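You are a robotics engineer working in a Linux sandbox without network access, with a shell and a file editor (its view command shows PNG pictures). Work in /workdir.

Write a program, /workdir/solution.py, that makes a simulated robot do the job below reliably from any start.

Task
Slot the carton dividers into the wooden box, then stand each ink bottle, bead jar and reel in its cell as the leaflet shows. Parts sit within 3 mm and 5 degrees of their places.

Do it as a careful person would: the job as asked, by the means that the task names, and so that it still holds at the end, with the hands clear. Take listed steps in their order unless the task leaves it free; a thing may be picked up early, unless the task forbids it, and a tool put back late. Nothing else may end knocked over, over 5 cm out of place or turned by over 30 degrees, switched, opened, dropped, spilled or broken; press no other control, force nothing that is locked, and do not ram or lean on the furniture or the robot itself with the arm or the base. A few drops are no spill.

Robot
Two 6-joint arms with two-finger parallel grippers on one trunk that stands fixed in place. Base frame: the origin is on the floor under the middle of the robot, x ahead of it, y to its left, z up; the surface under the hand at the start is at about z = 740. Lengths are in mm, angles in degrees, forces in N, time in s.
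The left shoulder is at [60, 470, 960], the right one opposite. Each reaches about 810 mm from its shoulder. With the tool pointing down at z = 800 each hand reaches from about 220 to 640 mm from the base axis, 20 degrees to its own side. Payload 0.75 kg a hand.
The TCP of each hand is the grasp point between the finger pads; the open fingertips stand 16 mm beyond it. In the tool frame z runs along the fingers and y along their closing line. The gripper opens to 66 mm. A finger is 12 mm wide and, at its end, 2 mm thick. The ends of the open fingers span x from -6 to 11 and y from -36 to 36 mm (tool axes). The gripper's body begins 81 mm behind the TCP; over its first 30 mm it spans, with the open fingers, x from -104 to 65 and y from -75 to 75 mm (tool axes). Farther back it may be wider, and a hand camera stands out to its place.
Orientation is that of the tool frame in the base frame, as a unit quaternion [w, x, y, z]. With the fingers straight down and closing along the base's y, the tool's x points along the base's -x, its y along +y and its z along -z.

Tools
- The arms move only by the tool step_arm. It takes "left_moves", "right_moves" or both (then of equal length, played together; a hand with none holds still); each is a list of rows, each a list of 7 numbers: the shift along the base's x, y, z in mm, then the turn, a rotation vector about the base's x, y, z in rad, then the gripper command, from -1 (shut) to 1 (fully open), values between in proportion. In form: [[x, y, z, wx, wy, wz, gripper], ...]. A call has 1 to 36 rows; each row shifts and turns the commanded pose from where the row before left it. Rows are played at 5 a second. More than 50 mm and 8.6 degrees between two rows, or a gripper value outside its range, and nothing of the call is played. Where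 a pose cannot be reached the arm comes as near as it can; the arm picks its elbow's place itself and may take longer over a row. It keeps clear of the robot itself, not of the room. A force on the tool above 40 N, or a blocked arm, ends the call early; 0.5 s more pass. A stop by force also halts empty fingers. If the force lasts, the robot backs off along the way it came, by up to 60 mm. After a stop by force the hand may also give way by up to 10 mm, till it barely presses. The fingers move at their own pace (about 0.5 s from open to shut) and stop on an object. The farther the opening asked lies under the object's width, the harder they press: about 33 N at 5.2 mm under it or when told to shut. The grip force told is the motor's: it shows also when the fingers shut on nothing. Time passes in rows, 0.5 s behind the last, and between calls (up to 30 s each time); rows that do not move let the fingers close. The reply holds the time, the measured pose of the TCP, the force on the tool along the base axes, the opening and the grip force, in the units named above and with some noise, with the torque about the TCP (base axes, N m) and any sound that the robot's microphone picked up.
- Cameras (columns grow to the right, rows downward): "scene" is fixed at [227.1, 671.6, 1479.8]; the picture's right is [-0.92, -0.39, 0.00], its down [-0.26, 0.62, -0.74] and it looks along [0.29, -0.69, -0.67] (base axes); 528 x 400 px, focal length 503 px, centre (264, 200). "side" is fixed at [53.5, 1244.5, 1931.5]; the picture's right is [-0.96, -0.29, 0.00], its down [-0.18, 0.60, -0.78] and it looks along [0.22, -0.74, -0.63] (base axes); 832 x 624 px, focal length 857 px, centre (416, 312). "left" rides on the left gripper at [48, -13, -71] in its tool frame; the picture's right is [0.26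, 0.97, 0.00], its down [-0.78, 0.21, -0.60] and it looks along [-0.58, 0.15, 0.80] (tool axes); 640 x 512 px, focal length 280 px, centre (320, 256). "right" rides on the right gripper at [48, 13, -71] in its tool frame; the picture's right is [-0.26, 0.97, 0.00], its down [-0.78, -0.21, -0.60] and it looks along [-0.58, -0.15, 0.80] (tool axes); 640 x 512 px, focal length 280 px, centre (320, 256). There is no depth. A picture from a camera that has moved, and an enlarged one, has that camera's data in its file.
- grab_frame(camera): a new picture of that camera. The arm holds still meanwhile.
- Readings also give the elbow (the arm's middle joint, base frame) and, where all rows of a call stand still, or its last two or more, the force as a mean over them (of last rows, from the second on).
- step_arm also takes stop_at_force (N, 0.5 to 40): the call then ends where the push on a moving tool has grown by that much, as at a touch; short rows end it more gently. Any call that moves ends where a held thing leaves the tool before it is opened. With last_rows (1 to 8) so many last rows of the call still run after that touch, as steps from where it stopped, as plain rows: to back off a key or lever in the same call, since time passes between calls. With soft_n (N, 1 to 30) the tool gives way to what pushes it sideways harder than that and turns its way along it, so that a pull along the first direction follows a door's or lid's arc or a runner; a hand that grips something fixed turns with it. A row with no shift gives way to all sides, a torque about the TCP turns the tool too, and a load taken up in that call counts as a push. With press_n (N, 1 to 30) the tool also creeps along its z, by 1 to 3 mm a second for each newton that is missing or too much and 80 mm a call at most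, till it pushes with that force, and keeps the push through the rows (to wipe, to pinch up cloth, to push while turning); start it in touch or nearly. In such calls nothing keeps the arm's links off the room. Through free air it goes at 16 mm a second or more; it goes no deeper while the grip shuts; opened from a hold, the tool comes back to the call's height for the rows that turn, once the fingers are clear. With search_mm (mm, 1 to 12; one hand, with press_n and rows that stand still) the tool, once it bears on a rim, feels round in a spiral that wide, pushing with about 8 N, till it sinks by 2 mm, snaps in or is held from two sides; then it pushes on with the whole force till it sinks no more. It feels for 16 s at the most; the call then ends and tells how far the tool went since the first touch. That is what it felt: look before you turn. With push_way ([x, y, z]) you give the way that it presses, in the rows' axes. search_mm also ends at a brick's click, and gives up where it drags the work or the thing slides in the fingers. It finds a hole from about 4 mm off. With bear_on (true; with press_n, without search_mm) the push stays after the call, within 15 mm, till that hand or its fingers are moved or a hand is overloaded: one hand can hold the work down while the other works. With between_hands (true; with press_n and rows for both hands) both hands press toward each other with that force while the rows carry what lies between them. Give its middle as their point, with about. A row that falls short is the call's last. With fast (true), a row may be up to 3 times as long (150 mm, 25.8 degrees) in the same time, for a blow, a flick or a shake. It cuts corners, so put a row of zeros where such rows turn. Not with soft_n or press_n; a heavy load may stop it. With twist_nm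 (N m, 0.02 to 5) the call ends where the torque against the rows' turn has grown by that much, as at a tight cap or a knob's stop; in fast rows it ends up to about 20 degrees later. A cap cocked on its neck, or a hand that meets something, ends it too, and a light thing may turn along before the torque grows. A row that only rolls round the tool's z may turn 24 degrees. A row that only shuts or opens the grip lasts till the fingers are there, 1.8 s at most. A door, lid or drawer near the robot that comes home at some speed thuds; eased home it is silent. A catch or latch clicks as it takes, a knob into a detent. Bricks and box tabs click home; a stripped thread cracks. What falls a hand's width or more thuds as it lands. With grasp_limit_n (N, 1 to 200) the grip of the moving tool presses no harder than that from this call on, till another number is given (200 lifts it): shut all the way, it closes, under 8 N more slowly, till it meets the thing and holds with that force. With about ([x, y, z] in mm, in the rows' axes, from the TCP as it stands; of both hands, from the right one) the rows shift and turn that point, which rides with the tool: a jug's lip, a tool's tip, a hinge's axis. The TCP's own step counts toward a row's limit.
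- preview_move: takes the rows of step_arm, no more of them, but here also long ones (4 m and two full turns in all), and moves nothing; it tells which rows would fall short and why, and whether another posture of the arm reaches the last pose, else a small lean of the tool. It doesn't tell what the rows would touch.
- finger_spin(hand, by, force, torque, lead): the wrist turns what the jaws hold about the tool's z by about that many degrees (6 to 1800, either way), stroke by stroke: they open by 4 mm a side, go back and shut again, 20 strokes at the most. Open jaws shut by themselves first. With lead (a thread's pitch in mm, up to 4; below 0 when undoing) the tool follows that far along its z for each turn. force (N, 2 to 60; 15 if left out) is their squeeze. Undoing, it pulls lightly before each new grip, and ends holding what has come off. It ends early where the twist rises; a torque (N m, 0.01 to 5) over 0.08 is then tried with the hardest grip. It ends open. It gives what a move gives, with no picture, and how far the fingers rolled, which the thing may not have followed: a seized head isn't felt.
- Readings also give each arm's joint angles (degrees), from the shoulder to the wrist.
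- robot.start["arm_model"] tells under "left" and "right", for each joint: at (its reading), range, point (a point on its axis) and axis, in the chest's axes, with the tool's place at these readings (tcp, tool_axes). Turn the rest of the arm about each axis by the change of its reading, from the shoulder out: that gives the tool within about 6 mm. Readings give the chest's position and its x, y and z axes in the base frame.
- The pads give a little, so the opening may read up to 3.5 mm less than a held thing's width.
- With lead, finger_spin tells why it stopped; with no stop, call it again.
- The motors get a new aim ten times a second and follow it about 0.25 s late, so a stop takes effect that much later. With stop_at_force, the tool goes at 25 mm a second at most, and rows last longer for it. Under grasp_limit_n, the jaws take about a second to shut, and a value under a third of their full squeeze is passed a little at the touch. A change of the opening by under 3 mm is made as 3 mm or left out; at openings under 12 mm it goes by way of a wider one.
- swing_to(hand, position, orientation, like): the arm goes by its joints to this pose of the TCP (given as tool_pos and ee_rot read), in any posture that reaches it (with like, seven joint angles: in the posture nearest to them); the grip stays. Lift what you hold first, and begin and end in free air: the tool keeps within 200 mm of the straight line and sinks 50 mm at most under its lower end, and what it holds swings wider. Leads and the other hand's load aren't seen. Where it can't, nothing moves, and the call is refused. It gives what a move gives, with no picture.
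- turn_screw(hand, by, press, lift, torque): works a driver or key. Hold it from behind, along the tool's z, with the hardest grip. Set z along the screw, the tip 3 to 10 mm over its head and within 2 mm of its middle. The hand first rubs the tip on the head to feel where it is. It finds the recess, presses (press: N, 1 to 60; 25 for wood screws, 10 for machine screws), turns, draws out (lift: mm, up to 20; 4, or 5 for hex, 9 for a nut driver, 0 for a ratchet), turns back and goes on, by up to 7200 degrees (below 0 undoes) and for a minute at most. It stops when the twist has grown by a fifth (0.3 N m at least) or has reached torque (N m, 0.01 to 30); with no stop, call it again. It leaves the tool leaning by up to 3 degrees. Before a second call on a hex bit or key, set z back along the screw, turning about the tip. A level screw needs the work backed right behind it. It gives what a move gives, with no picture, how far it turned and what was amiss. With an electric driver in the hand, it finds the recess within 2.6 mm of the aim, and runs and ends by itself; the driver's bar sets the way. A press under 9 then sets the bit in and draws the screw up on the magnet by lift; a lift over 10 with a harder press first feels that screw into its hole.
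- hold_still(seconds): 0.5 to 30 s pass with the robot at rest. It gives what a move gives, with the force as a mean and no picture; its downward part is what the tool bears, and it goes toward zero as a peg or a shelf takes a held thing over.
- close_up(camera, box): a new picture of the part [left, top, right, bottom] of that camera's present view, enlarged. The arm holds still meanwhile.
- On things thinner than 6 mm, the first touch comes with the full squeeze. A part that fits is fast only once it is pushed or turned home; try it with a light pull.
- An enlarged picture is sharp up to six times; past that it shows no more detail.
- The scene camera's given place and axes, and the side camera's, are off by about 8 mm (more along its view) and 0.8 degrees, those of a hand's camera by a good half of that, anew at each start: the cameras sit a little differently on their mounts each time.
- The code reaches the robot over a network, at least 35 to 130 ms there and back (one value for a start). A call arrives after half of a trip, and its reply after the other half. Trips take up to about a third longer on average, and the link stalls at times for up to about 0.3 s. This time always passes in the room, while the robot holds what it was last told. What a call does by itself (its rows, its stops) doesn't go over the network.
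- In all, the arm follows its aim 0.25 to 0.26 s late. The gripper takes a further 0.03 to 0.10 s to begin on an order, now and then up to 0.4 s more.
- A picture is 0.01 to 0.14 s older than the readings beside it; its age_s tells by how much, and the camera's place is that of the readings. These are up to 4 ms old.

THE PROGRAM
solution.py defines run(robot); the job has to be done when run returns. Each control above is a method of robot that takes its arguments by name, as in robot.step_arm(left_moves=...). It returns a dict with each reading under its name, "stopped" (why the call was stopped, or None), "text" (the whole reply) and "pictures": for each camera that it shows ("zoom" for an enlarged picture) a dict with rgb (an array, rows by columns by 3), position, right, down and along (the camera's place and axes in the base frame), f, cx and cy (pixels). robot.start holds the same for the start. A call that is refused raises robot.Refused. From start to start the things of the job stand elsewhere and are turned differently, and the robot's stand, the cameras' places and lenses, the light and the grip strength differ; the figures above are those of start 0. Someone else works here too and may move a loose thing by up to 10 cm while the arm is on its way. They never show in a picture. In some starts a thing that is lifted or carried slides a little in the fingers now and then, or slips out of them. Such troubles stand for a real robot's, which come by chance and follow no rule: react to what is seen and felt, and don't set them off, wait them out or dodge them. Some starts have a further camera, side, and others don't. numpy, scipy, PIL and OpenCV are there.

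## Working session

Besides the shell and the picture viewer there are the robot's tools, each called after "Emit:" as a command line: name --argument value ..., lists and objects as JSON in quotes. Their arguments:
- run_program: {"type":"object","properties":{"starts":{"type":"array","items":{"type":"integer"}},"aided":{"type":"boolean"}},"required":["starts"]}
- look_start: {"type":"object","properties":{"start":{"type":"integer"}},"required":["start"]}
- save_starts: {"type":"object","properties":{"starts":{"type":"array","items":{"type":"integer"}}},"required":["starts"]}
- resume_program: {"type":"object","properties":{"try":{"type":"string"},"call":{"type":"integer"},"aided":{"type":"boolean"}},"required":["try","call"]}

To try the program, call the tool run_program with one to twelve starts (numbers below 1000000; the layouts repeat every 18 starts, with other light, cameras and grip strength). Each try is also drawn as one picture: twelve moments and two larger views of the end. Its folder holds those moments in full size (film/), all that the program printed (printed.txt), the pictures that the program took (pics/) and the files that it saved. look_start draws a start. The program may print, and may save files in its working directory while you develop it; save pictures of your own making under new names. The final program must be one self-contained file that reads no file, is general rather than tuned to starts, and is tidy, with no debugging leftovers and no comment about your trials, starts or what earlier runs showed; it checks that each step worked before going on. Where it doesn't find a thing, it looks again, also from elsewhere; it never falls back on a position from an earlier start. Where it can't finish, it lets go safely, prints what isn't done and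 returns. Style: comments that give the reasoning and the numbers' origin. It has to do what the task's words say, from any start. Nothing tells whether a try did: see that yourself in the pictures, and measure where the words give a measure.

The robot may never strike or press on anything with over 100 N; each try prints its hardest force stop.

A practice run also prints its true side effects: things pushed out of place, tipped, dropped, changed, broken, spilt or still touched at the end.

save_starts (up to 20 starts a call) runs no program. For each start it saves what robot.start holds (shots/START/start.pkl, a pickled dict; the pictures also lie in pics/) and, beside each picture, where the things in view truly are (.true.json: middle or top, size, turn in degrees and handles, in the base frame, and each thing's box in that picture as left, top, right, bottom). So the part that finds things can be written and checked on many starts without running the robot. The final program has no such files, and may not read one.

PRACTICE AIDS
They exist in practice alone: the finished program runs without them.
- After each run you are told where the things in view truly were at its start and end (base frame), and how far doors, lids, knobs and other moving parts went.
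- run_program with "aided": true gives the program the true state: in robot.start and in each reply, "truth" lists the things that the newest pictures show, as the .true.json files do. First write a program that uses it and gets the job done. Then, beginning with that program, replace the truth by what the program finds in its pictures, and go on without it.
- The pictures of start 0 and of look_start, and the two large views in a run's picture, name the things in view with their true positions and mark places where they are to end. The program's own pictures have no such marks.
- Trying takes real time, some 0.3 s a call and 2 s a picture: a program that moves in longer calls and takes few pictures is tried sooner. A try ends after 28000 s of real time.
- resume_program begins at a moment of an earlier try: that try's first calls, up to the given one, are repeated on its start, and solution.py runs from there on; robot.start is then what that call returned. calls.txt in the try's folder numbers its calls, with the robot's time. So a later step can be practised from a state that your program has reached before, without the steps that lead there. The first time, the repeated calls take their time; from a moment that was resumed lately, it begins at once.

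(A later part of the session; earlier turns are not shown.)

Emit:
run_program --starts '[216,217,218,219,220,221,222,223,224,225,226,227]'

```text
start 216: the program ran to its end; ended at 1021 s after 704 calls; force stops 0; side effects: none; picture: runs/026_start216/film.png
truly, at the start (base frame, mm): long divider middle [565.0, 245.0, 760.0], turned -90.0 degrees; long divider middle [605.0, 245.0, 760.0], turned -90.0 degrees; short divider middle [445.0, 245.0, 760.0], turned -90.0 degrees; short divider middle [485.0, 245.0, 760.0], turned -90.0 degrees; short divider middle [525.0, 245.0, 760.0], turned -90.0 degrees; red ink bottle middle [661.0, -35.0, 778.0], turned 47.0 degrees; yellow ink bottle middle [328.0, -10.0, 769.0], turned 44.0 degrees; green ink bottle middle [623.0, -328.0, 778.0], turned 136.0 degrees; blue ink bottle middle [507.0, -339.0, 778.0], turned 79.0 degrees; pink bead jar middle [408.0, -285.0, 772.0], turned 169.0 degrees; teal bead jar middle [681.0, 141.0, 772.0], turned -166.0 degrees; purple bead jar middle [651.0, -133.0, 772.0], turned 159.0 degrees; orange bead jar middle [635.0, 84.0, 772.0], turned 15.0 degrees; white thread reel middle [648.0, -197.0, 775.0], turned 157.0 degrees; brown thread reel middle [532.0, -235.0, 775.0], turned 127.0 degrees; grey thread reel middle [685.0, -364.0, 775.0], turned -20.0 degrees
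truly, at the end (base frame, mm): long divider middle [502.0, -15.0, 765.0], turned -90.0 degrees; long divider middle [547.0, -15.0, 765.0], turned -90.0 degrees; short divider middle [526.0, 30.0, 765.0], turned 0.0 degrees; short divider middle [524.0, -15.0, 765.0], turned 0.0 degrees; short divider middle [524.0, -60.0, 765.0], turned 0.0 degrees; red ink bottle middle [571.0, 52.0, 783.0], turned 70.0 degrees; yellow ink bottle middle [570.0, 8.0, 783.0], turned 157.0 degrees; green ink bottle middle [570.0, -38.0, 783.0], turned -146.0 degrees; blue ink bottle middle [568.0, -84.0, 783.0], turned 29.0 degrees; pink bead jar middle [524.0, 52.0, 777.0], turned 108.0 degrees; teal bead jar middle [525.0, 8.0, 777.0], turned -168.0 degrees; purple bead jar middle [524.0, -37.0, 777.0], turned -154.0 degrees; orange bead jar middle [525.0, -82.0, 777.0], turned -120.0 degrees; white thread reel middle [481.0, 52.0, 780.0], turned -144.0 degrees; brown thread reel middle [480.0, 9.0, 780.0], turned 93.0 degrees; grey thread reel middle [480.0, -37.0, 780.0], turned -14.0 degrees
While bringing the green bottle: the green bottle is not where it was.
All parts are in place.

start 217: the program ran to its end; ended at 942 s after 674 calls; force stops 0; side effects: none; picture: runs/026_start217/film.png
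truly, at the start (base frame, mm): long divider middle [565.0, 295.0, 760.0], turned -90.0 degrees; long divider middle [605.0, 295.0, 760.0], turned -90.0 degrees; short divider middle [445.0, 295.0, 760.0], turned -90.0 degrees; short divider middle [485.0, 295.0, 760.0], turned -90.0 degrees; short divider middle [525.0, 295.0, 760.0], turned -90.0 degrees; red ink bottle middle [650.0, -119.0, 778.0], turned -6.0 degrees; yellow ink bottle middle [317.0, 88.0, 769.0], turned 128.0 degrees; green ink bottle middle [684.0, -220.0, 778.0], turned 99.0 degrees; blue ink bottle middle [747.0, -275.0, 756.0], turned 89.0 degrees; pink bead jar middle [428.0, -206.0, 772.0], turned 17.0 degrees; teal bead jar middle [636.0, 75.0, 772.0], turned 101.0 degrees; purple bead jar middle [524.0, -183.0, 772.0], turned 24.0 degrees; orange bead jar middle [580.0, -125.0, 772.0], turned -90.0 degrees; white thread reel middle [637.0, -33.0, 775.0], turned -70.0 degrees; brown thread reel middle [656.0, 25.0, 775.0], turned -101.0 degrees; grey thread reel middle [522.0, -281.0, 775.0], turned 74.0 degrees
truly, at the end (base frame, mm): long divider middle [502.0, 35.0, 765.0], turned -90.0 degrees; long divider middle [547.0, 35.0, 765.0], turned -90.0 degrees; short divider middle [525.0, 80.0, 765.0], turned -180.0 degrees; short divider middle [525.0, 35.0, 765.0], turned 0.0 degrees; short divider middle [525.0, -10.0, 765.0], turned 0.0 degrees; red ink bottle middle [569.0, 102.0, 783.0], turned 161.0 degrees; yellow ink bottle middle [570.0, 58.0, 783.0], turned -5.0 degrees; green ink bottle middle [570.0, 13.0, 783.0], turned 83.0 degrees; blue ink bottle middle [571.0, -33.0, 783.0], turned 171.0 degrees; pink bead jar middle [525.0, 103.0, 777.0], turned 113.0 degrees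; teal bead jar middle [525.0, 57.0, 777.0], turned 153.0 degrees; purple bead jar middle [524.0, 13.0, 777.0], turned -31.0 degrees; orange bead jar middle [525.0, -32.0, 777.0], turned -36.0 degrees; white thread reel middle [479.0, 103.0, 780.0], turned -46.0 degrees; brown thread reel middle [480.0, 58.0, 780.0], turned -17.0 degrees; grey thread reel middle [480.0, 13.0, 780.0], turned 39.0 degrees
All parts are in place.

start 218: the program ran to its end; ended at 1058 s after 750 calls; force stops 0; side effects: none; picture: runs/026_start218/film.png
truly, at the start (base frame, mm): long divider middle [565.0, 345.0, 760.0], turned -90.0 degrees; long divider middle [605.0, 345.0, 760.0], turned -90.0 degrees; short divider middle [445.0, 345.0, 760.0], turned -90.0 degrees; short divider middle [485.0, 345.0, 760.0], turned -90.0 degrees; short divider middle [525.0, 345.0, 760.0], turned -90.0 degrees; red ink bottle middle [669.0, -140.0, 778.0], turned -46.0 degrees; yellow ink bottle middle [340.0, -92.0, 756.0], turned 87.0 degrees; green ink bottle middle [625.0, -333.0, 756.0], turned -180.0 degrees; blue ink bottle middle [610.0, -225.0, 778.0], turned -92.0 degrees; pink bead jar middle [466.0, -279.0, 772.0], turned 48.0 degrees; teal bead jar middle [500.0, -118.0, 772.0], turned -18.0 degrees; purple bead jar middle [631.0, 108.0, 772.0], turned 16.0 degrees; orange bead jar middle [631.0, 216.0, 772.0], turned -155.0 degrees; white thread reel middle [556.0, -61.0, 775.0], turned 87.0 degrees; brown thread reel middle [670.0, 34.0, 775.0], turned 131.0 degrees; grey thread reel middle [539.0, -262.0, 775.0], turned 33.0 degrees
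truly, at the end (base frame, mm): long divider middle [548.0, 86.0, 765.0], turned 90.0 degrees; long divider middle [503.0, 85.0, 765.0], turned -90.0 degrees; short divider middle [525.0, 130.0, 765.0], turned 0.0 degrees; short divider middle [525.0, 85.0, 765.0], turned 0.0 degrees; short divider middle [525.0, 40.0, 765.0], turned -180.0 degrees; red ink bottle middle [571.0, 154.0, 783.0], turned -23.0 degrees; yellow ink bottle middle [571.0, 108.0, 783.0], turned -58.0 degrees; green ink bottle middle [571.0, 63.0, 783.0], turned -75.0 degrees; blue ink bottle middle [571.0, 18.0, 783.0], turned -44.0 degrees; pink bead jar middle [526.0, 153.0, 777.0], turned 30.0 degrees; teal bead jar middle [526.0, 107.0, 777.0], turned 48.0 degrees; purple bead jar middle [526.0, 63.0, 777.0], turned -31.0 degrees; orange bead jar middle [526.0, 18.0, 777.0], turned 139.0 degrees; white thread reel middle [481.0, 152.0, 780.0], turned 51.0 degrees; brown thread reel middle [480.0, 107.0, 780.0], turned 173.0 degrees; grey thread reel middle [480.0, 63.0, 780.0], turned 141.0 degrees
All parts are in place.

start 219: the program ran to its end; ended at 1055 s after 781 calls; force stops 0; side effects: none; picture: runs/026_start219/film.png
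truly, at the start (base frame, mm): long divider middle [565.0, 245.0, 760.0], turned -90.0 degrees; long divider middle [605.0, 245.0, 760.0], turned -90.0 degrees; short divider middle [445.0, 245.0, 760.0], turned -90.0 degrees; short divider middle [485.0, 245.0, 760.0], turned -90.0 degrees; short divider middle [525.0, 245.0, 760.0], turned -90.0 degrees; red ink bottle middle [634.0, -244.0, 778.0], turned -15.0 degrees; yellow ink bottle middle [351.0, -138.0, 756.0], turned 87.0 degrees; green ink bottle middle [569.0, -440.0, 756.0], turned -180.0 degrees; blue ink bottle middle [509.0, -365.0, 778.0], turned -109.0 degrees; pink bead jar middle [343.0, -285.0, 757.0], turned 92.0 degrees; teal bead jar middle [672.0, -145.0, 772.0], turned 135.0 degrees; purple bead jar middle [510.0, -237.0, 772.0], turned -90.0 degrees; orange bead jar middle [658.0, 116.0, 772.0], turned 60.0 degrees; white thread reel middle [659.0, -78.0, 775.0], turned 58.0 degrees; brown thread reel middle [510.0, -175.0, 775.0], turned -90.0 degrees; grey thread reel middle [654.0, -366.0, 775.0], turned 155.0 degrees
truly, at the end (base frame, mm): long divider middle [504.0, -16.0, 765.0], turned -90.0 degrees; long divider middle [548.0, -16.0, 765.0], turned -91.0 degrees; short divider middle [527.0, 29.0, 765.0], turned 0.0 degrees; short divider middle [526.0, -16.0, 765.0], turned 0.0 degrees; short divider middle [525.0, -61.0, 765.0], turned 0.0 degrees; red ink bottle middle [571.0, 51.0, 783.0], turned -21.0 degrees; yellow ink bottle middle [571.0, 4.0, 783.0], turned 27.0 degrees; green ink bottle middle [570.0, -38.0, 783.0], turned 5.0 degrees; blue ink bottle middle [571.0, -85.0, 783.0], turned -145.0 degrees; pink bead jar middle [526.0, 52.0, 777.0], turned -3.0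 degrees; teal bead jar middle [526.0, 8.0, 777.0], turned 135.0 degrees; purple bead jar middle [525.0, -37.0, 777.0], turned -96.0 degrees; orange bead jar middle [525.0, -84.0, 777.0], turned 61.0 degrees; white thread reel middle [481.0, 52.0, 780.0], turned 82.0 degrees; brown thread reel middle [481.0, 7.0, 780.0], turned -59.0 degrees; grey thread reel middle [481.0, -39.0, 780.0], turned -163.0 degrees
All parts are in place.

start 220: the program ran to its end; ended at 979 s after 717 calls; force stops 0; side effects: none; picture: runs/026_start220/film.png
truly, at the start (base frame, mm): long divider middle [565.0, 245.0, 760.0], turned -90.0 degrees; long divider middle [605.0, 245.0, 760.0], turned -90.0 degrees; short divider middle [445.0, 245.0, 760.0], turned -90.0 degrees; short divider middle [485.0, 245.0, 760.0], turned -90.0 degrees; short divider middle [525.0, 245.0, 760.0], turned -90.0 degrees; red ink bottle middle [633.0, -76.0, 778.0], turned 160.0 degrees; yellow ink bottle middle [292.0, -79.0, 769.0], turned -37.0 degrees; green ink bottle middle [739.0, -353.0, 756.0], turned -89.0 degrees; blue ink bottle middle [604.0, -272.0, 778.0], turned -47.0 degrees; pink bead jar middle [480.0, -291.0, 772.0], turned 178.0 degrees; teal bead jar middle [647.0, 46.0, 772.0], turned 143.0 degrees; purple bead jar middle [510.0, -237.0, 772.0], turned -90.0 degrees; orange bead jar middle [673.0, -176.0, 772.0], turned -121.0 degrees; white thread reel middle [662.0, -242.0, 775.0], turned -122.0 degrees; brown thread reel middle [546.0, -183.0, 775.0], turned 92.0 degrees; grey thread reel middle [530.0, -360.0, 775.0], turned -162.0 degrees
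truly, at the end (base frame, mm): long divider middle [502.0, -14.0, 765.0], turned -90.0 degrees; long divider middle [547.0, -14.0, 765.0], turned -90.0 degrees; short divider middle [524.0, 31.0, 765.0], turned -1.0 degrees; short divider middle [525.0, -14.0, 765.0], turned 0.0 degrees; short divider middle [525.0, -59.0, 765.0], turned 180.0 degrees; red ink bottle middle [569.0, 53.0, 783.0], turned 141.0 degrees; yellow ink bottle middle [569.0, 8.0, 783.0], turned 30.0 degrees; green ink bottle middle [569.0, -37.0, 783.0], turned -81.0 degrees; blue ink bottle middle [570.0, -83.0, 783.0], turned -29.0 degrees; pink bead jar middle [524.0, 53.0, 777.0], turned -30.0 degrees; teal bead jar middle [524.0, 8.0, 777.0], turned 169.0 degrees; purple bead jar middle [525.0, -36.0, 777.0], turned -103.0 degrees; orange bead jar middle [524.0, -82.0, 777.0], turned -77.0 degrees; white thread reel middle [481.0, 53.0, 780.0], turned -61.0 degrees; brown thread reel middle [479.0, 9.0, 780.0], turned 117.0 degrees; grey thread reel middle [479.0, -36.0, 780.0], turned -161.0 degrees
While bringing the red bottle: the red bottle is not where it was.
All parts are in place.

start 221: the program ran to its end; ended at 1068 s after 774 calls; force stops 0; side effects: none; picture: runs/026_start221/film.png
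truly, at the start (base frame, mm): long divider middle [565.0, 195.0, 760.0], turned -90.0 degrees; long divider middle [605.0, 195.0, 760.0], turned -90.0 degrees; short divider middle [445.0, 195.0, 760.0], turned -90.0 degrees; short divider middle [485.0, 195.0, 760.0], turned -90.0 degrees; short divider middle [525.0, 195.0, 760.0], turned -90.0 degrees; red ink bottle middle [672.0, -198.0, 778.0], turned -2.0 degrees; yellow ink bottle middle [401.0, -193.0, 778.0], turned 80.0 degrees; green ink bottle middle [714.0, -330.0, 769.0], turned -138.0 degrees; blue ink bottle middle [652.0, -437.0, 778.0], turned 125.0 degrees; pink bead jar middle [377.0, -413.0, 763.0], turned -154.0 degrees; teal bead jar middle [636.0, 62.0, 772.0], turned -140.0 degrees; purple bead jar middle [505.0, -272.0, 772.0], turned 125.0 degrees; orange bead jar middle [582.0, -240.0, 772.0], turned 58.0 degrees; white thread reel middle [672.0, -117.0, 775.0], turned -5.0 degrees; brown thread reel middle [667.0, -272.0, 775.0], turned 85.0 degrees; grey thread reel middle [642.0, -345.0, 775.0], turned 48.0 degrees
truly, at the end (base frame, mm): long divider middle [547.0, -65.0, 765.0], turned -90.0 degrees; long divider middle [502.0, -65.0, 765.0], turned -90.0 degrees; short divider middle [524.0, -20.0, 765.0], turned 0.0 degrees; short divider middle [524.0, -65.0, 765.0], turned 0.0 degrees; short divider middle [524.0, -110.0, 765.0], turned 180.0 degrees; red ink bottle middle [570.0, 2.0, 783.0], turned -31.0 degrees; yellow ink bottle middle [570.0, -42.0, 783.0], turned 48.0 degrees; green ink bottle middle [569.0, -87.0, 783.0], turned -163.0 degrees; blue ink bottle middle [568.0, -132.0, 783.0], turned 112.0 degrees; pink bead jar middle [524.0, 3.0, 777.0], turned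 -4.0 degrees; teal bead jar middle [524.0, -42.0, 777.0], turned -147.0 degrees; purple bead jar middle [523.0, -88.0, 777.0], turned 124.0 degrees; orange bead jar middle [524.0, -132.0, 777.0], turned 115.0 degrees; white thread reel middle [479.0, 4.0, 780.0], turned 31.0 degrees; brown thread reel middle [479.0, -42.0, 780.0], turned 84.0 degrees; grey thread reel middle [479.0, -87.0, 780.0], turned 76.0 degrees
All parts are in place.

start 222: the program ran to its end; ended at 1056 s after 746 calls; force stops 0; side effects: none; picture: runs/026_start222/film.png
truly, at the start (base frame, mm): long divider middle [565.0, 245.0, 760.0], turned -90.0 degrees; long divider middle [605.0, 245.0, 760.0], turned -90.0 degrees; short divider middle [445.0, 245.0, 760.0], turned -90.0 degrees; short divider middle [485.0, 245.0, 760.0], turned -90.0 degrees; short divider middle [525.0, 245.0, 760.0], turned -90.0 degrees; red ink bottle middle [650.0, -60.0, 778.0], turned 122.0 degrees; yellow ink bottle middle [335.0, -29.0, 769.0], turned 140.0 degrees; green ink bottle middle [748.0, -308.0, 756.0], turned -88.0 degrees; blue ink bottle middle [599.0, -261.0, 778.0], turned 74.0 degrees; pink bead jar middle [377.0, -255.0, 763.0], turned -98.0 degrees; teal bead jar middle [637.0, -143.0, 772.0], turned 43.0 degrees; purple bead jar middle [510.0, -237.0, 772.0], turned -90.0 degrees; orange bead jar middle [580.0, -175.0, 772.0], turned -90.0 degrees; white thread reel middle [650.0, -237.0, 775.0], turned -90.0 degrees; brown thread reel middle [664.0, 20.0, 775.0], turned 148.0 degrees; grey thread reel middle [676.0, -377.0, 775.0], turned 178.0 degrees
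truly, at the end (base frame, mm): long divider middle [503.0, -15.0, 765.0], turned -90.0 degrees; long divider middle [548.0, -15.0, 765.0], turned -90.0 degrees; short divider middle [526.0, 30.0, 765.0], turned 0.0 degrees; short divider middle [525.0, -15.0, 765.0], turned 180.0 degrees; short divider middle [525.0, -59.0, 765.0], turned 0.0 degrees; red ink bottle middle [571.0, 51.0, 783.0], turned 158.0 degrees; yellow ink bottle middle [570.0, 6.0, 783.0], turned -118.0 degrees; green ink bottle middle [571.0, -37.0, 783.0], turned 128.0 degrees; blue ink bottle middle [569.0, -84.0, 783.0], turned 37.0 degrees; pink bead jar middle [525.0, 53.0, 777.0], turned -120.0 degrees; teal bead jar middle [525.0, 8.0, 777.0], turned 67.0 degrees; purple bead jar middle [525.0, -37.0, 777.0], turned -106.0 degrees; orange bead jar middle [525.0, -82.0, 777.0], turned -42.0 degrees; white thread reel middle [480.0, 54.0, 780.0], turned -79.0 degrees; brown thread reel middle [480.0, 8.0, 780.0], turned -164.0 degrees; grey thread reel middle [481.0, -37.0, 780.0], turned -128.0 degrees
While bringing the red bottle: the red bottle slipped out of the right hand.
While bringing the purple jar: the purple jar slipped out of the right hand.
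While bringing the grey reel: the grey reel is not where it was.
All parts are in place.

start 223: the program ran to its end; ended at 1096 s after 792 calls; force stops 0; side effects: none; picture: runs/026_start223/film.png
truly, at the start (base frame, mm): long divider middle [565.0, 245.0, 760.0], turned -90.0 degrees; long divider middle [605.0, 245.0, 760.0], turned -90.0 degrees; short divider middle [445.0, 245.0, 760.0], turned -90.0 degrees; short divider middle [485.0, 245.0, 760.0], turned -90.0 degrees; short divider middle [525.0, 245.0, 760.0], turned -90.0 degrees; red ink bottle middle [649.0, -202.0, 778.0], turned -19.0 degrees; yellow ink bottle middle [304.0, -29.0, 769.0], turned 56.0 degrees; green ink bottle middle [593.0, -283.0, 778.0], turned -79.0 degrees; blue ink bottle middle [510.0, -330.0, 778.0], turned -90.0 degrees; pink bead jar middle [296.0, -264.0, 763.0], turned 177.0 degrees; teal bead jar middle [633.0, 0.0, 772.0], turned 62.0 degrees; purple bead jar middle [525.0, -193.0, 772.0], turned 100.0 degrees; orange bead jar middle [580.0, -175.0, 772.0], turned -90.0 degrees; white thread reel middle [681.0, -68.0, 775.0], turned 54.0 degrees; brown thread reel middle [672.0, -148.0, 775.0], turned -99.0 degrees; grey thread reel middle [601.0, -371.0, 775.0], turned 31.0 degrees
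truly, at the end (base frame, mm): long divider middle [502.0, -15.0, 765.0], turned -90.0 degrees; long divider middle [547.0, -15.0, 765.0], turned -90.0 degrees; short divider middle [524.0, 30.0, 765.0], turned 0.0 degrees; short divider middle [525.0, -14.0, 765.0], turned 0.0 degrees; short divider middle [524.0, -60.0, 765.0], turned 0.0 degrees; red ink bottle middle [569.0, 54.0, 783.0], turned -25.0 degrees; yellow ink bottle middle [570.0, 8.0, 783.0], turned 152.0 degrees; green ink bottle middle [570.0, -37.0, 783.0], turned 28.0 degrees; blue ink bottle middle [568.0, -83.0, 783.0], turned -96.0 degrees; pink bead jar middle [524.0, 53.0, 777.0], turned 129.0 degrees; teal bead jar middle [525.0, 7.0, 777.0], turned 57.0 degrees; purple bead jar middle [524.0, -37.0, 777.0], turned 161.0 degrees; orange bead jar middle [524.0, -83.0, 777.0], turned -41.0 degrees; white thread reel middle [479.0, 52.0, 780.0], turned 85.0 degrees; brown thread reel middle [479.0, 8.0, 780.0], turned -135.0 degrees; grey thread reel middle [479.0, -37.0, 780.0], turned 73.0 degrees
While bringing the yellow bottle: the yellow bottle is not where it was.
All parts are in place.

start 224: the program ran to its end; ended at 881 s after 670 calls; force stops 0; side effects: none; picture: runs/026_start224/film.png
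truly, at the start (base frame, mm): long divider middle [565.0, 245.0, 760.0], turned -90.0 degrees; long divider middle [605.0, 245.0, 760.0], turned -90.0 degrees; short divider middle [445.0, 245.0, 760.0], turned -90.0 degrees; short divider middle [485.0, 245.0, 760.0], turned -90.0 degrees; short divider middle [525.0, 245.0, 760.0], turned -90.0 degrees; red ink bottle middle [580.0, -237.0, 778.0], turned -90.0 degrees; yellow ink bottle middle [344.0, -31.0, 769.0], turned 152.0 degrees; green ink bottle middle [570.0, -347.0, 778.0], turned 11.0 degrees; blue ink bottle middle [643.0, -375.0, 778.0], turned -77.0 degrees; pink bead jar middle [412.0, -372.0, 772.0], turned -47.0 degrees; teal bead jar middle [631.0, -70.0, 772.0], turned 180.0 degrees; purple bead jar middle [510.0, -237.0, 772.0], turned -90.0 degrees; orange bead jar middle [543.0, -163.0, 772.0], turned 159.0 degrees; white thread reel middle [650.0, -237.0, 775.0], turned -90.0 degrees; brown thread reel middle [634.0, -10.0, 775.0], turned 14.0 degrees; grey thread reel middle [624.0, -309.0, 775.0], turned 2.0 degrees
truly, at the end (base frame, mm): long divider middle [503.0, -15.0, 765.0], turned -90.0 degrees; long divider middle [548.0, -15.0, 765.0], turned -90.0 degrees; short divider middle [525.0, 31.0, 765.0], turned 0.0 degrees; short divider middle [526.0, -14.0, 765.0], turned 0.0 degrees; short divider middle [526.0, -60.0, 765.0], turned 0.0 degrees; red ink bottle middle [571.0, 52.0, 783.0], turned -96.0 degrees; yellow ink bottle middle [571.0, 7.0, 783.0], turned -106.0 degrees; green ink bottle middle [570.0, -38.0, 783.0], turned 149.0 degrees; blue ink bottle middle [571.0, -84.0, 783.0], turned -82.0 degrees; pink bead jar middle [525.0, 53.0, 777.0], turned 145.0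 degrees; teal bead jar middle [525.0, 8.0, 777.0], turned 166.0 degrees; purple bead jar middle [525.0, -37.0, 777.0], turned -114.0 degrees; orange bead jar middle [525.0, -82.0, 777.0], turned -152.0 degrees; white thread reel middle [480.0, 53.0, 780.0], turned -78.0 degrees; brown thread reel middle [481.0, 8.0, 780.0], turned -10.0 degrees; grey thread reel middle [480.0, -36.0, 780.0], turned 43.0 degrees
All parts are in place.

start 225: the program ran to its end; ended at 921 s after 726 calls; force stops 0; side effects: none; picture: runs/026_start225/film.png
truly, at the start (base frame, mm): long divider middle [565.0, 245.0, 760.0], turned -90.0 degrees; long divider middle [605.0, 245.0, 760.0], turned -90.0 degrees; short divider middle [445.0, 245.0, 760.0], turned -90.0 degrees; short divider middle [485.0, 245.0, 760.0], turned -90.0 degrees; short divider middle [525.0, 245.0, 760.0], turned -90.0 degrees; red ink bottle middle [580.0, -237.0, 778.0], turned -90.0 degrees; yellow ink bottle middle [398.0, -26.0, 778.0], turned 39.0 degrees; green ink bottle middle [583.0, -375.0, 778.0], turned -157.0 degrees; blue ink bottle middle [525.0, -365.0, 778.0], turned 105.0 degrees; pink bead jar middle [468.0, -275.0, 772.0], turned 178.0 degrees; teal bead jar middle [587.0, -162.0, 772.0], turned 53.0 degrees; purple bead jar middle [641.0, -41.0, 772.0], turned -159.0 degrees; orange bead jar middle [631.0, 107.0, 772.0], turned 10.0 degrees; white thread reel middle [684.0, -127.0, 775.0], turned -87.0 degrees; brown thread reel middle [510.0, -175.0, 775.0], turned -90.0 degrees; grey thread reel middle [522.0, -306.0, 775.0], turned -86.0 degrees
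truly, at the end (base frame, mm): long divider middle [502.0, -12.0, 765.0], turned -89.0 degrees; long divider middle [547.0, -12.0, 765.0], turned -89.0 degrees; short divider middle [523.0, 33.0, 765.0], turned 1.0 degrees; short divider middle [524.0, -12.0, 765.0], turned -179.0 degrees; short divider middle [525.0, -57.0, 765.0], turned 1.0 degrees; red ink bottle middle [569.0, 55.0, 783.0], turned -118.0 degrees; yellow ink bottle middle [570.0, 12.0, 783.0], turned 100.0 degrees; green ink bottle middle [570.0, -34.0, 783.0], turned -29.0 degrees; blue ink bottle middle [571.0, -79.0, 783.0], turned 100.0 degrees; pink bead jar middle [524.0, 56.0, 777.0], turned 166.0 degrees; teal bead jar middle [524.0, 9.0, 777.0], turned 126.0 degrees; purple bead jar middle [525.0, -35.0, 777.0], turned -152.0 degrees; orange bead jar middle [525.0, -79.0, 777.0], turned 4.0 degrees; white thread reel middle [478.0, 54.0, 780.0], turned -37.0 degrees; brown thread reel middle [480.0, 9.0, 780.0], turned -66.0 degrees; grey thread reel middle [479.0, -36.0, 780.0], turned -86.0 degrees
All parts are in place.

start 226: the program ran to its end; ended at 989 s after 690 calls; force stops 0; side effects: none; picture: runs/026_start226/film.png
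truly, at the start (base frame, mm): long divider middle [565.0, 345.0, 760.0], turned -90.0 degrees; long divider middle [605.0, 345.0, 760.0], turned -90.0 degrees; short divider middle [445.0, 345.0, 760.0], turned -90.0 degrees; short divider middle [485.0, 345.0, 760.0], turned -90.0 degrees; short divider middle [525.0, 345.0, 760.0], turned -90.0 degrees; red ink bottle middle [672.0, -113.0, 778.0], turned -114.0 degrees; yellow ink bottle middle [291.0, -31.0, 769.0], turned -35.0 degrees; green ink bottle middle [574.0, -278.0, 778.0], turned -12.0 degrees; blue ink bottle middle [672.0, -293.0, 778.0], turned 18.0 degrees; pink bead jar middle [320.0, -186.0, 763.0], turned -171.0 degrees; teal bead jar middle [648.0, -51.0, 772.0], turned -6.0 degrees; purple bead jar middle [657.0, 27.0, 772.0], turned 109.0 degrees; orange bead jar middle [638.0, 182.0, 772.0], turned -51.0 degrees; white thread reel middle [667.0, 124.0, 775.0], turned -57.0 degrees; brown thread reel middle [591.0, -63.0, 775.0], turned 71.0 degrees; grey thread reel middle [553.0, -217.0, 775.0], turned -177.0 degrees
truly, at the end (base frame, mm): long divider middle [548.0, 85.0, 765.0], turned 90.0 degrees; long divider middle [503.0, 85.0, 765.0], turned -90.0 degrees; short divider middle [525.0, 130.0, 765.0], turned 0.0 degrees; short divider middle [525.0, 85.0, 765.0], turned 0.0 degrees; short divider middle [525.0, 39.0, 765.0], turned 0.0 degrees; red ink bottle middle [570.0, 152.0, 783.0], turned -66.0 degrees; yellow ink bottle middle [570.0, 107.0, 783.0], turned 79.0 degrees; green ink bottle middle [571.0, 63.0, 783.0], turned 102.0 degrees; blue ink bottle middle [570.0, 16.0, 783.0], turned 84.0 degrees; pink bead jar middle [525.0, 152.0, 777.0], turned -166.0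 degrees; teal bead jar middle [525.0, 107.0, 777.0], turned 23.0 degrees; purple bead jar middle [524.0, 62.0, 777.0], turned 79.0 degrees; orange bead jar middle [525.0, 17.0, 777.0], turned -86.0 degrees; white thread reel middle [480.0, 152.0, 780.0], turned 51.0 degrees; brown thread reel middle [480.0, 108.0, 780.0], turned 100.0 degrees; grey thread reel middle [480.0, 62.0, 780.0], turned -88.0 degrees
While bringing the teal jar: the right arm was stopped: it did not arrive.
All parts are in place.

start 227: the program ran to its end; ended at 1047 s after 762 calls; force stops 0; side effects: none; picture: runs/026_start227/film.png
truly, at the start (base frame, mm): long divider middle [565.0, 195.0, 760.0], turned -90.0 degrees; long divider middle [605.0, 195.0, 760.0], turned -90.0 degrees; short divider middle [445.0, 195.0, 760.0], turned -90.0 degrees; short divider middle [485.0, 195.0, 760.0], turned -90.0 degrees; short divider middle [525.0, 195.0, 760.0], turned -90.0 degrees; red ink bottle middle [630.0, -79.0, 778.0], turned 9.0 degrees; yellow ink bottle middle [400.0, -194.0, 778.0], turned -80.0 degrees; green ink bottle middle [740.0, -415.0, 756.0], turned -84.0 degrees; blue ink bottle middle [536.0, -395.0, 778.0], turned -26.0 degrees; pink bead jar middle [473.0, -334.0, 772.0], turned 106.0 degrees; teal bead jar middle [635.0, -235.0, 772.0], turned 167.0 degrees; purple bead jar middle [660.0, -157.0, 772.0], turned 139.0 degrees; orange bead jar middle [580.0, -225.0, 772.0], turned -90.0 degrees; white thread reel middle [650.0, -287.0, 775.0], turned -90.0 degrees; brown thread reel middle [510.0, -225.0, 775.0], turned -90.0 degrees; grey thread reel middle [640.0, -420.0, 775.0], turned -28.0 degrees
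truly, at the end (base frame, mm): long divider middle [547.0, -65.0, 765.0], turned -90.0 degrees; long divider middle [502.0, -65.0, 765.0], turned -90.0 degrees; short divider middle [525.0, -20.0, 765.0], turned -1.0 degrees; short divider middle [524.0, -66.0, 765.0], turned 0.0 degrees; short divider middle [525.0, -110.0, 765.0], turned 180.0 degrees; red ink bottle middle [571.0, 2.0, 783.0], turned 50.0 degrees; yellow ink bottle middle [570.0, -43.0, 783.0], turned -117.0 degrees; green ink bottle middle [571.0, -88.0, 783.0], turned -100.0 degrees; blue ink bottle middle [570.0, -133.0, 783.0], turned 0.0 degrees; pink bead jar middle [525.0, 3.0, 777.0], turned 98.0 degrees; teal bead jar middle [526.0, -44.0, 777.0], turned -126.0 degrees; purple bead jar middle [525.0, -87.0, 777.0], turned 174.0 degrees; orange bead jar middle [524.0, -132.0, 777.0], turned -37.0 degrees; white thread reel middle [481.0, 3.0, 780.0], turned -37.0 degrees; brown thread reel middle [480.0, -42.0, 780.0], turned -79.0 degrees; grey thread reel middle [481.0, -88.0, 780.0], turned 8.0 degrees
All parts are in place.
```

```bash
cd /workdir && cmp solution.py keep/final_026.py && ls runs | tail -30 && ls runs/026_start225 && cat runs/026_start225/printed.txt | tail -60
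```

```text
024_start186
024_start191
024_start193
024_start194
024_start197
024_start199
024_start200
024_start201
024_start209
025_start1
025_start13
025_start17
025_start2
025_start22
025_start24
025_start29
025_start3
025_start32
026_start216
026_start217
026_start218
026_start219
026_start220
026_start221
026_start222
026_start223
026_start224
026_start225
026_start226
026_start227
calls.txt
film
film.png
pics
printed.txt
solution.py
All parts are in place.
```

```bash
cd /workdir && wc -l src/* && cat src/08_job*
```

```text
    32 src/00_dev.py
   113 src/01_base.py
   309 src/02_view.py
   372 src/03_arm.py
   264 src/04_things.py
   248 src/05_find.py
   302 src/06_plan.py
   295 src/07_hands.py
   197 src/08_job.py
   220 src/09_job.py
    62 src/kin0.py
  2414 total
# ---------------------------------------------------------------- putting the parts in

ALLOWED = 3.0       # how far a part may be from its place, by the task
GOOD = 1.9          # and by the pictures: the rest is left for the error of measuring


class Placer(Hands):
    """The ways in which a hop ends. Each begins with the part in the hand."""

    def as_planned(self, hop):
        """Whether the part still sits in the fingers about as the plan has it."""
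        hold, planned = hop.arm.hold, hop.grasp.tool
        return norm(hold.local(PAD) - planned(PAD)) < 4 and hold.R[:, 2] @ planned.R[2] > np.cos(6 * DEG)

    def hand_over(self, divider, hop):
        giver, taker = hop.arm, hop.arm.partner
        self.travel(giver, hop.end @ giver.hold.inv())
        self.watch(giver, divider.centre)
        if not self.inspect(giver):
            raise Failed("the divider can't be made out in the hand")
        if not self.as_planned(hop):
            return
        onward = plan_taking_over(self.scene, taker, divider, divider.pose, giver.pose)
        if not onward:
            raise Failed("the other hand can't get at the divider")
        giver.gripped = giver.gripped @ divider.pose.inv() @ onward.start
        # The open fingers straddle the divider's plane, so within that plane they can't hit it.
        goal = onward.start @ onward.grasp.tool
        back = -divider.pose.R[:, 0] * np.sign(divider.pose.R[1, 0] * taker.sign)
        waiting = goal.shifted(70 * back + 35 * Z)
        if self.arms_gap(taker, self.route(taker, waiting)) < 15:
            self.park(taker)
        self.check(taker, taker.follow(self.route(taker, waiting), opening=40))
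        self.look(taker)
        self.move(taker, goal.shifted(22 * Z))
        self.move(taker, goal, 6)
        self.look(giver)
        self.measure_hold(giver, [self.look(taker)])
        self.check(giver, None)
        self.check(taker, taker.set_grip(28, CARD + 2 * GAPE))
        self.grip(taker, divider, onward.grasp)
        self.let_go(giver)
        giver.set_grip(30)
        self.move(giver, giver.pose.shifted(30 * Z - 50 * back))
        self.park(giver)
        self.check(taker, None)

    def slot_in(self, divider, hop):
        """The grooves leave only 1 mm lengthwise. So one end goes in first, and is drawn up against its wall."""
        arm, box = hop.arm, self.scene.box
        seat, corner = box.pose.inv() @ hop.end, -divider.half * X

        def tool(inward, over_rim, other_end_higher=0):
            R = rot_y(-other_end_higher / (2 * divider.half))
            return box.pose @ seat @ Pose(corner + [inward, 0, CARD_HEIGHT + over_rim] - R @ corner, R) @ arm.hold.inv()

        def heights():
            """Of the two ends over the floor."""
            if not self.inspect(arm):
                raise Failed("the divider can't be made out in the hand")
            ends = (box.pose @ seat).local(divider.pose([corner, -corner]))
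            say("  ends", ends - [corner, -corner], arm.force)  #DEV
            return ends[:, 2]

        def lower(mm, *goals):
            self.check(arm, arm.through([tool(*goal) for goal in goals], mm))
            return heights()
        self.travel(arm, tool(0, 0))
        self.watch(arm, box.pose(seat.p + RIM * Z), hop.end.R[:, 1])
        heights()
        if not self.as_planned(hop):
            return
        # With the other end 16 mm higher, the first can dip 8 mm under the rim alone, where the wall guides it.
        for attempt in range(4):
            draw = -1.5 - attempt * 0.7     # the aim lies beyond the wall, as the soft arm trails it
            lower(8, (1.5, 12, 16))
            self.move(arm, tool(1.5, 5, 16), 4)
            self.settle(arm, tool(1.5, 5, 16), limits(0.9, 2.5, 0.8, 0.4), arm.hold(corner / 2), 5)
            if (lower(3, (1.5, -8, 16))[0] < CARD_HEIGHT - 3
                    and lower(2, (draw, -8, 16), (draw, -8, 8), (draw, -9, 0)).max() < CARD_HEIGHT - 3
                    and any(lower(3, (0, -CARD_HEIGHT + short)).max() < 4 for short in (1, -1))):
                break
            self.move(arm, arm.pose.shifted(Z * max(2, MAT_Z + RIM + 6 - divider.pose(divider.hull)[:, 2].min())), 4)
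        else:
            raise Failed("the divider does not go into its grooves")
        if all(self.scene.error(other) < IN_CELL for other in self.scene.dividers):
            self.return_box(arm, seat)
        self.let_go(arm)
        divider.pose = box.pose @ seat
        self.rise(arm)
        views = [self.zoom(arm.partner, box), self.look(arm)]
        self.confirm(box, views, 1.2)
        self.measure_seat(divider, views)

    def return_box(self, arm, seat):
        """Slotting in draws the loose box along by a few mm. The last divider, just off the floor, serves to put it back."""
        box, give = self.scene.box, limits(2.5, 0, 0, 4)
        for _ in range(10):
            if norm(box.home(box.hull) - box.pose(box.hull)).max() > 1:
                # The hand leads the box by the play in the grooves and the give of the fingers.
                lead = np.clip(arm.held.pose.minus(box.pose @ seat), -give, give)
                goal = (box.home @ seat).nudged(lead).shifted(2.5 * Z) @ arm.hold.inv()
                self.check(arm, arm.nudge(goal, limits(0.3, 1.2, 0.6, 0.15), arm.hold.p))
                self.inspect(arm)
                say("  box off", box.pose.minus(box.home) * [1, 1, 1, 0, 0, 57.3], arm.miss(goal, arm.hold.p) * [1, 1, 1, 57.3, 57.3, 57.3])  #DEV

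    def measure_seat(self, divider, views):
        """The grooves leave a divider nothing but to stand too high, at one end or both."""
        def fitted(height):
            fit = fit_edges(lambda x, view: outline_at(divider, seat @ Pose(Z * height).nudged(x), view),
                            [0.3, 0.3, 2, 0.01, 0.02, 0.002], views, (6, 3, 2), self.scene.in_sight(divider))
            return fit.share - 0.02 * height, fit.shown, seat @ Pose(Z * height).nudged(fit.x)
        seat = self.scene.box.pose @ divider.home
        share, shown, pose = max(map(fitted, (0, 2.5, 5)), key=lambda found: found[0])
        say("  seat", share, shown, seat.local(pose([-divider.half * X, divider.half * X])))  #DEV
        if share > 0.4:
            divider.pose = pose
        elif shown > 30:
            divider.lose()

    def carrying_to(self, hop, end, height):
        """The tool's pose for the item at that height over its end pose, as it now sits in the fingers."""
        planned, hold = (end @ hop.grasp.tool).R, hop.arm.hold
        R = rot(turn_between(planned @ hold.R[:, 2], end.R[:, 2])) @ planned
        return Pose(end.p + Z * height - R @ hold.p, R)

    def set_down(self, thing, hop):
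        arm = hop.arm
        self.travel(arm, self.carrying_to(hop, hop.end, 0))
        self.measure_hold(arm, [self.look(arm)])
        if not self.as_planned(hop):
            return
        self.move(arm, self.carrying_to(hop, hop.end, 10), 10)
        self.measure_hold(arm, [self.look(arm)])
        self.check(arm, arm.through([self.carrying_to(hop, hop.end, -1)], 3))
        self.let_go(arm)
        thing.pose = hop.end
        self.rise(arm)
        self.confirm(thing, [self.look(arm)])

    def lay_down(self, arm):
        """The last resort: lower the thing onto a free spot, however it sits in the fingers."""
        thing, scene = arm.held, self.scene
        for place, lean in itertools.product(resting_places(scene, thing), (0, 20, 40)):
            spot, toward = place.pose.p, place.pose.p - arm.chain.shoulder
            R = tool_axes(np.arctan2(toward[1], toward[0]), lean * DEG)
            tool = self.raised(arm, Pose(spot - R @ arm.hold(thing.middle), R), spot[2] + 2)
            if (np.isfinite(posture_cost(arm, tool) + room_cost(scene, arm, tool, arm.width + 2 * LET_GO, thing))
                    and scene.distance((tool @ arm.hold)(thing.skin), thing).min() > 8):
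                self.travel(arm, tool)
                self.check(arm, arm.through([tool], 5))
                self.let_go(arm)
                thing.lose()
                self.rise(arm)
                return

    def stand_in_cell(self, item, hop):
        arm, box = hop.arm, self.scene.box

        def tool(height):
            return self.carrying_to(hop, Pose(box.pose(item.home.p), hop.end.R), height)
        self.travel(arm, tool(0))
        self.watch(arm, box.pose(60 * Z))
        self.inspect(arm)
        if not self.as_planned(hop):
            return
        # It stops just over the dividers to be centred, as a cell leaves only some 4 mm all round.
        self.move(arm, tool(CARD_HEIGHT + 9), 10)
        self.inspect(arm)
        if not self.as_planned(hop):
            return
        self.settle(arm, tool(CARD_HEIGHT + 9), limits(1.5, 4, 1.5), arm.hold.p, 4)
        self.check(arm, arm.through([tool(5)], 6))
        self.inspect(arm)
        if norm(item.pose.p - box.pose(item.home.p)) > 13:      # halfway to where it would sit on a divider
            raise Failed(f"the {item.name} does not go into its cell")
        for last_try in (False, False, True):
            self.move(arm, tool(0.5), 2)
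            self.settle(arm, tool(0.5), limits(1.2, 1.5, 1.2), arm.hold.p, 4)
            # The floor may come a little sooner than measured, and pressing on it would spoil the centring.
            height = max(0.5, -arm.miss(tool(0.5), arm.hold.p)[2])
            self.settle(arm, tool(height), limits(0.6, 1.5, 1.2), arm.hold.p, 8)
            say("  down", arm.miss(tool(0), arm.hold.p) * [1, 1, 1, 57.3, 57.3, 57.3], arm.force)  #DEV
            grasp = Grasp(Pose(box.pose(item.home.p), hop.end.R).inv() @ tool(0), arm.width)
            self.let_go(arm)
            item.pose = Pose(box.pose(item.home.p), hop.end.R)
            views = [self.zoom(arm.partner, item), self.look(arm)]
            self.confirm(box, views, 1.2)
            self.confirm(item, views, 1.5)
            say("  placed", box.pose.local(item.pose.p) - item.home.p)  #DEV
            if self.scene.error(item) < GOOD - 0.5 or last_try:
                break
            self.grip(arm, item, grasp)
            self.move(arm, tool(3), 2)
        self.rise(arm)
```

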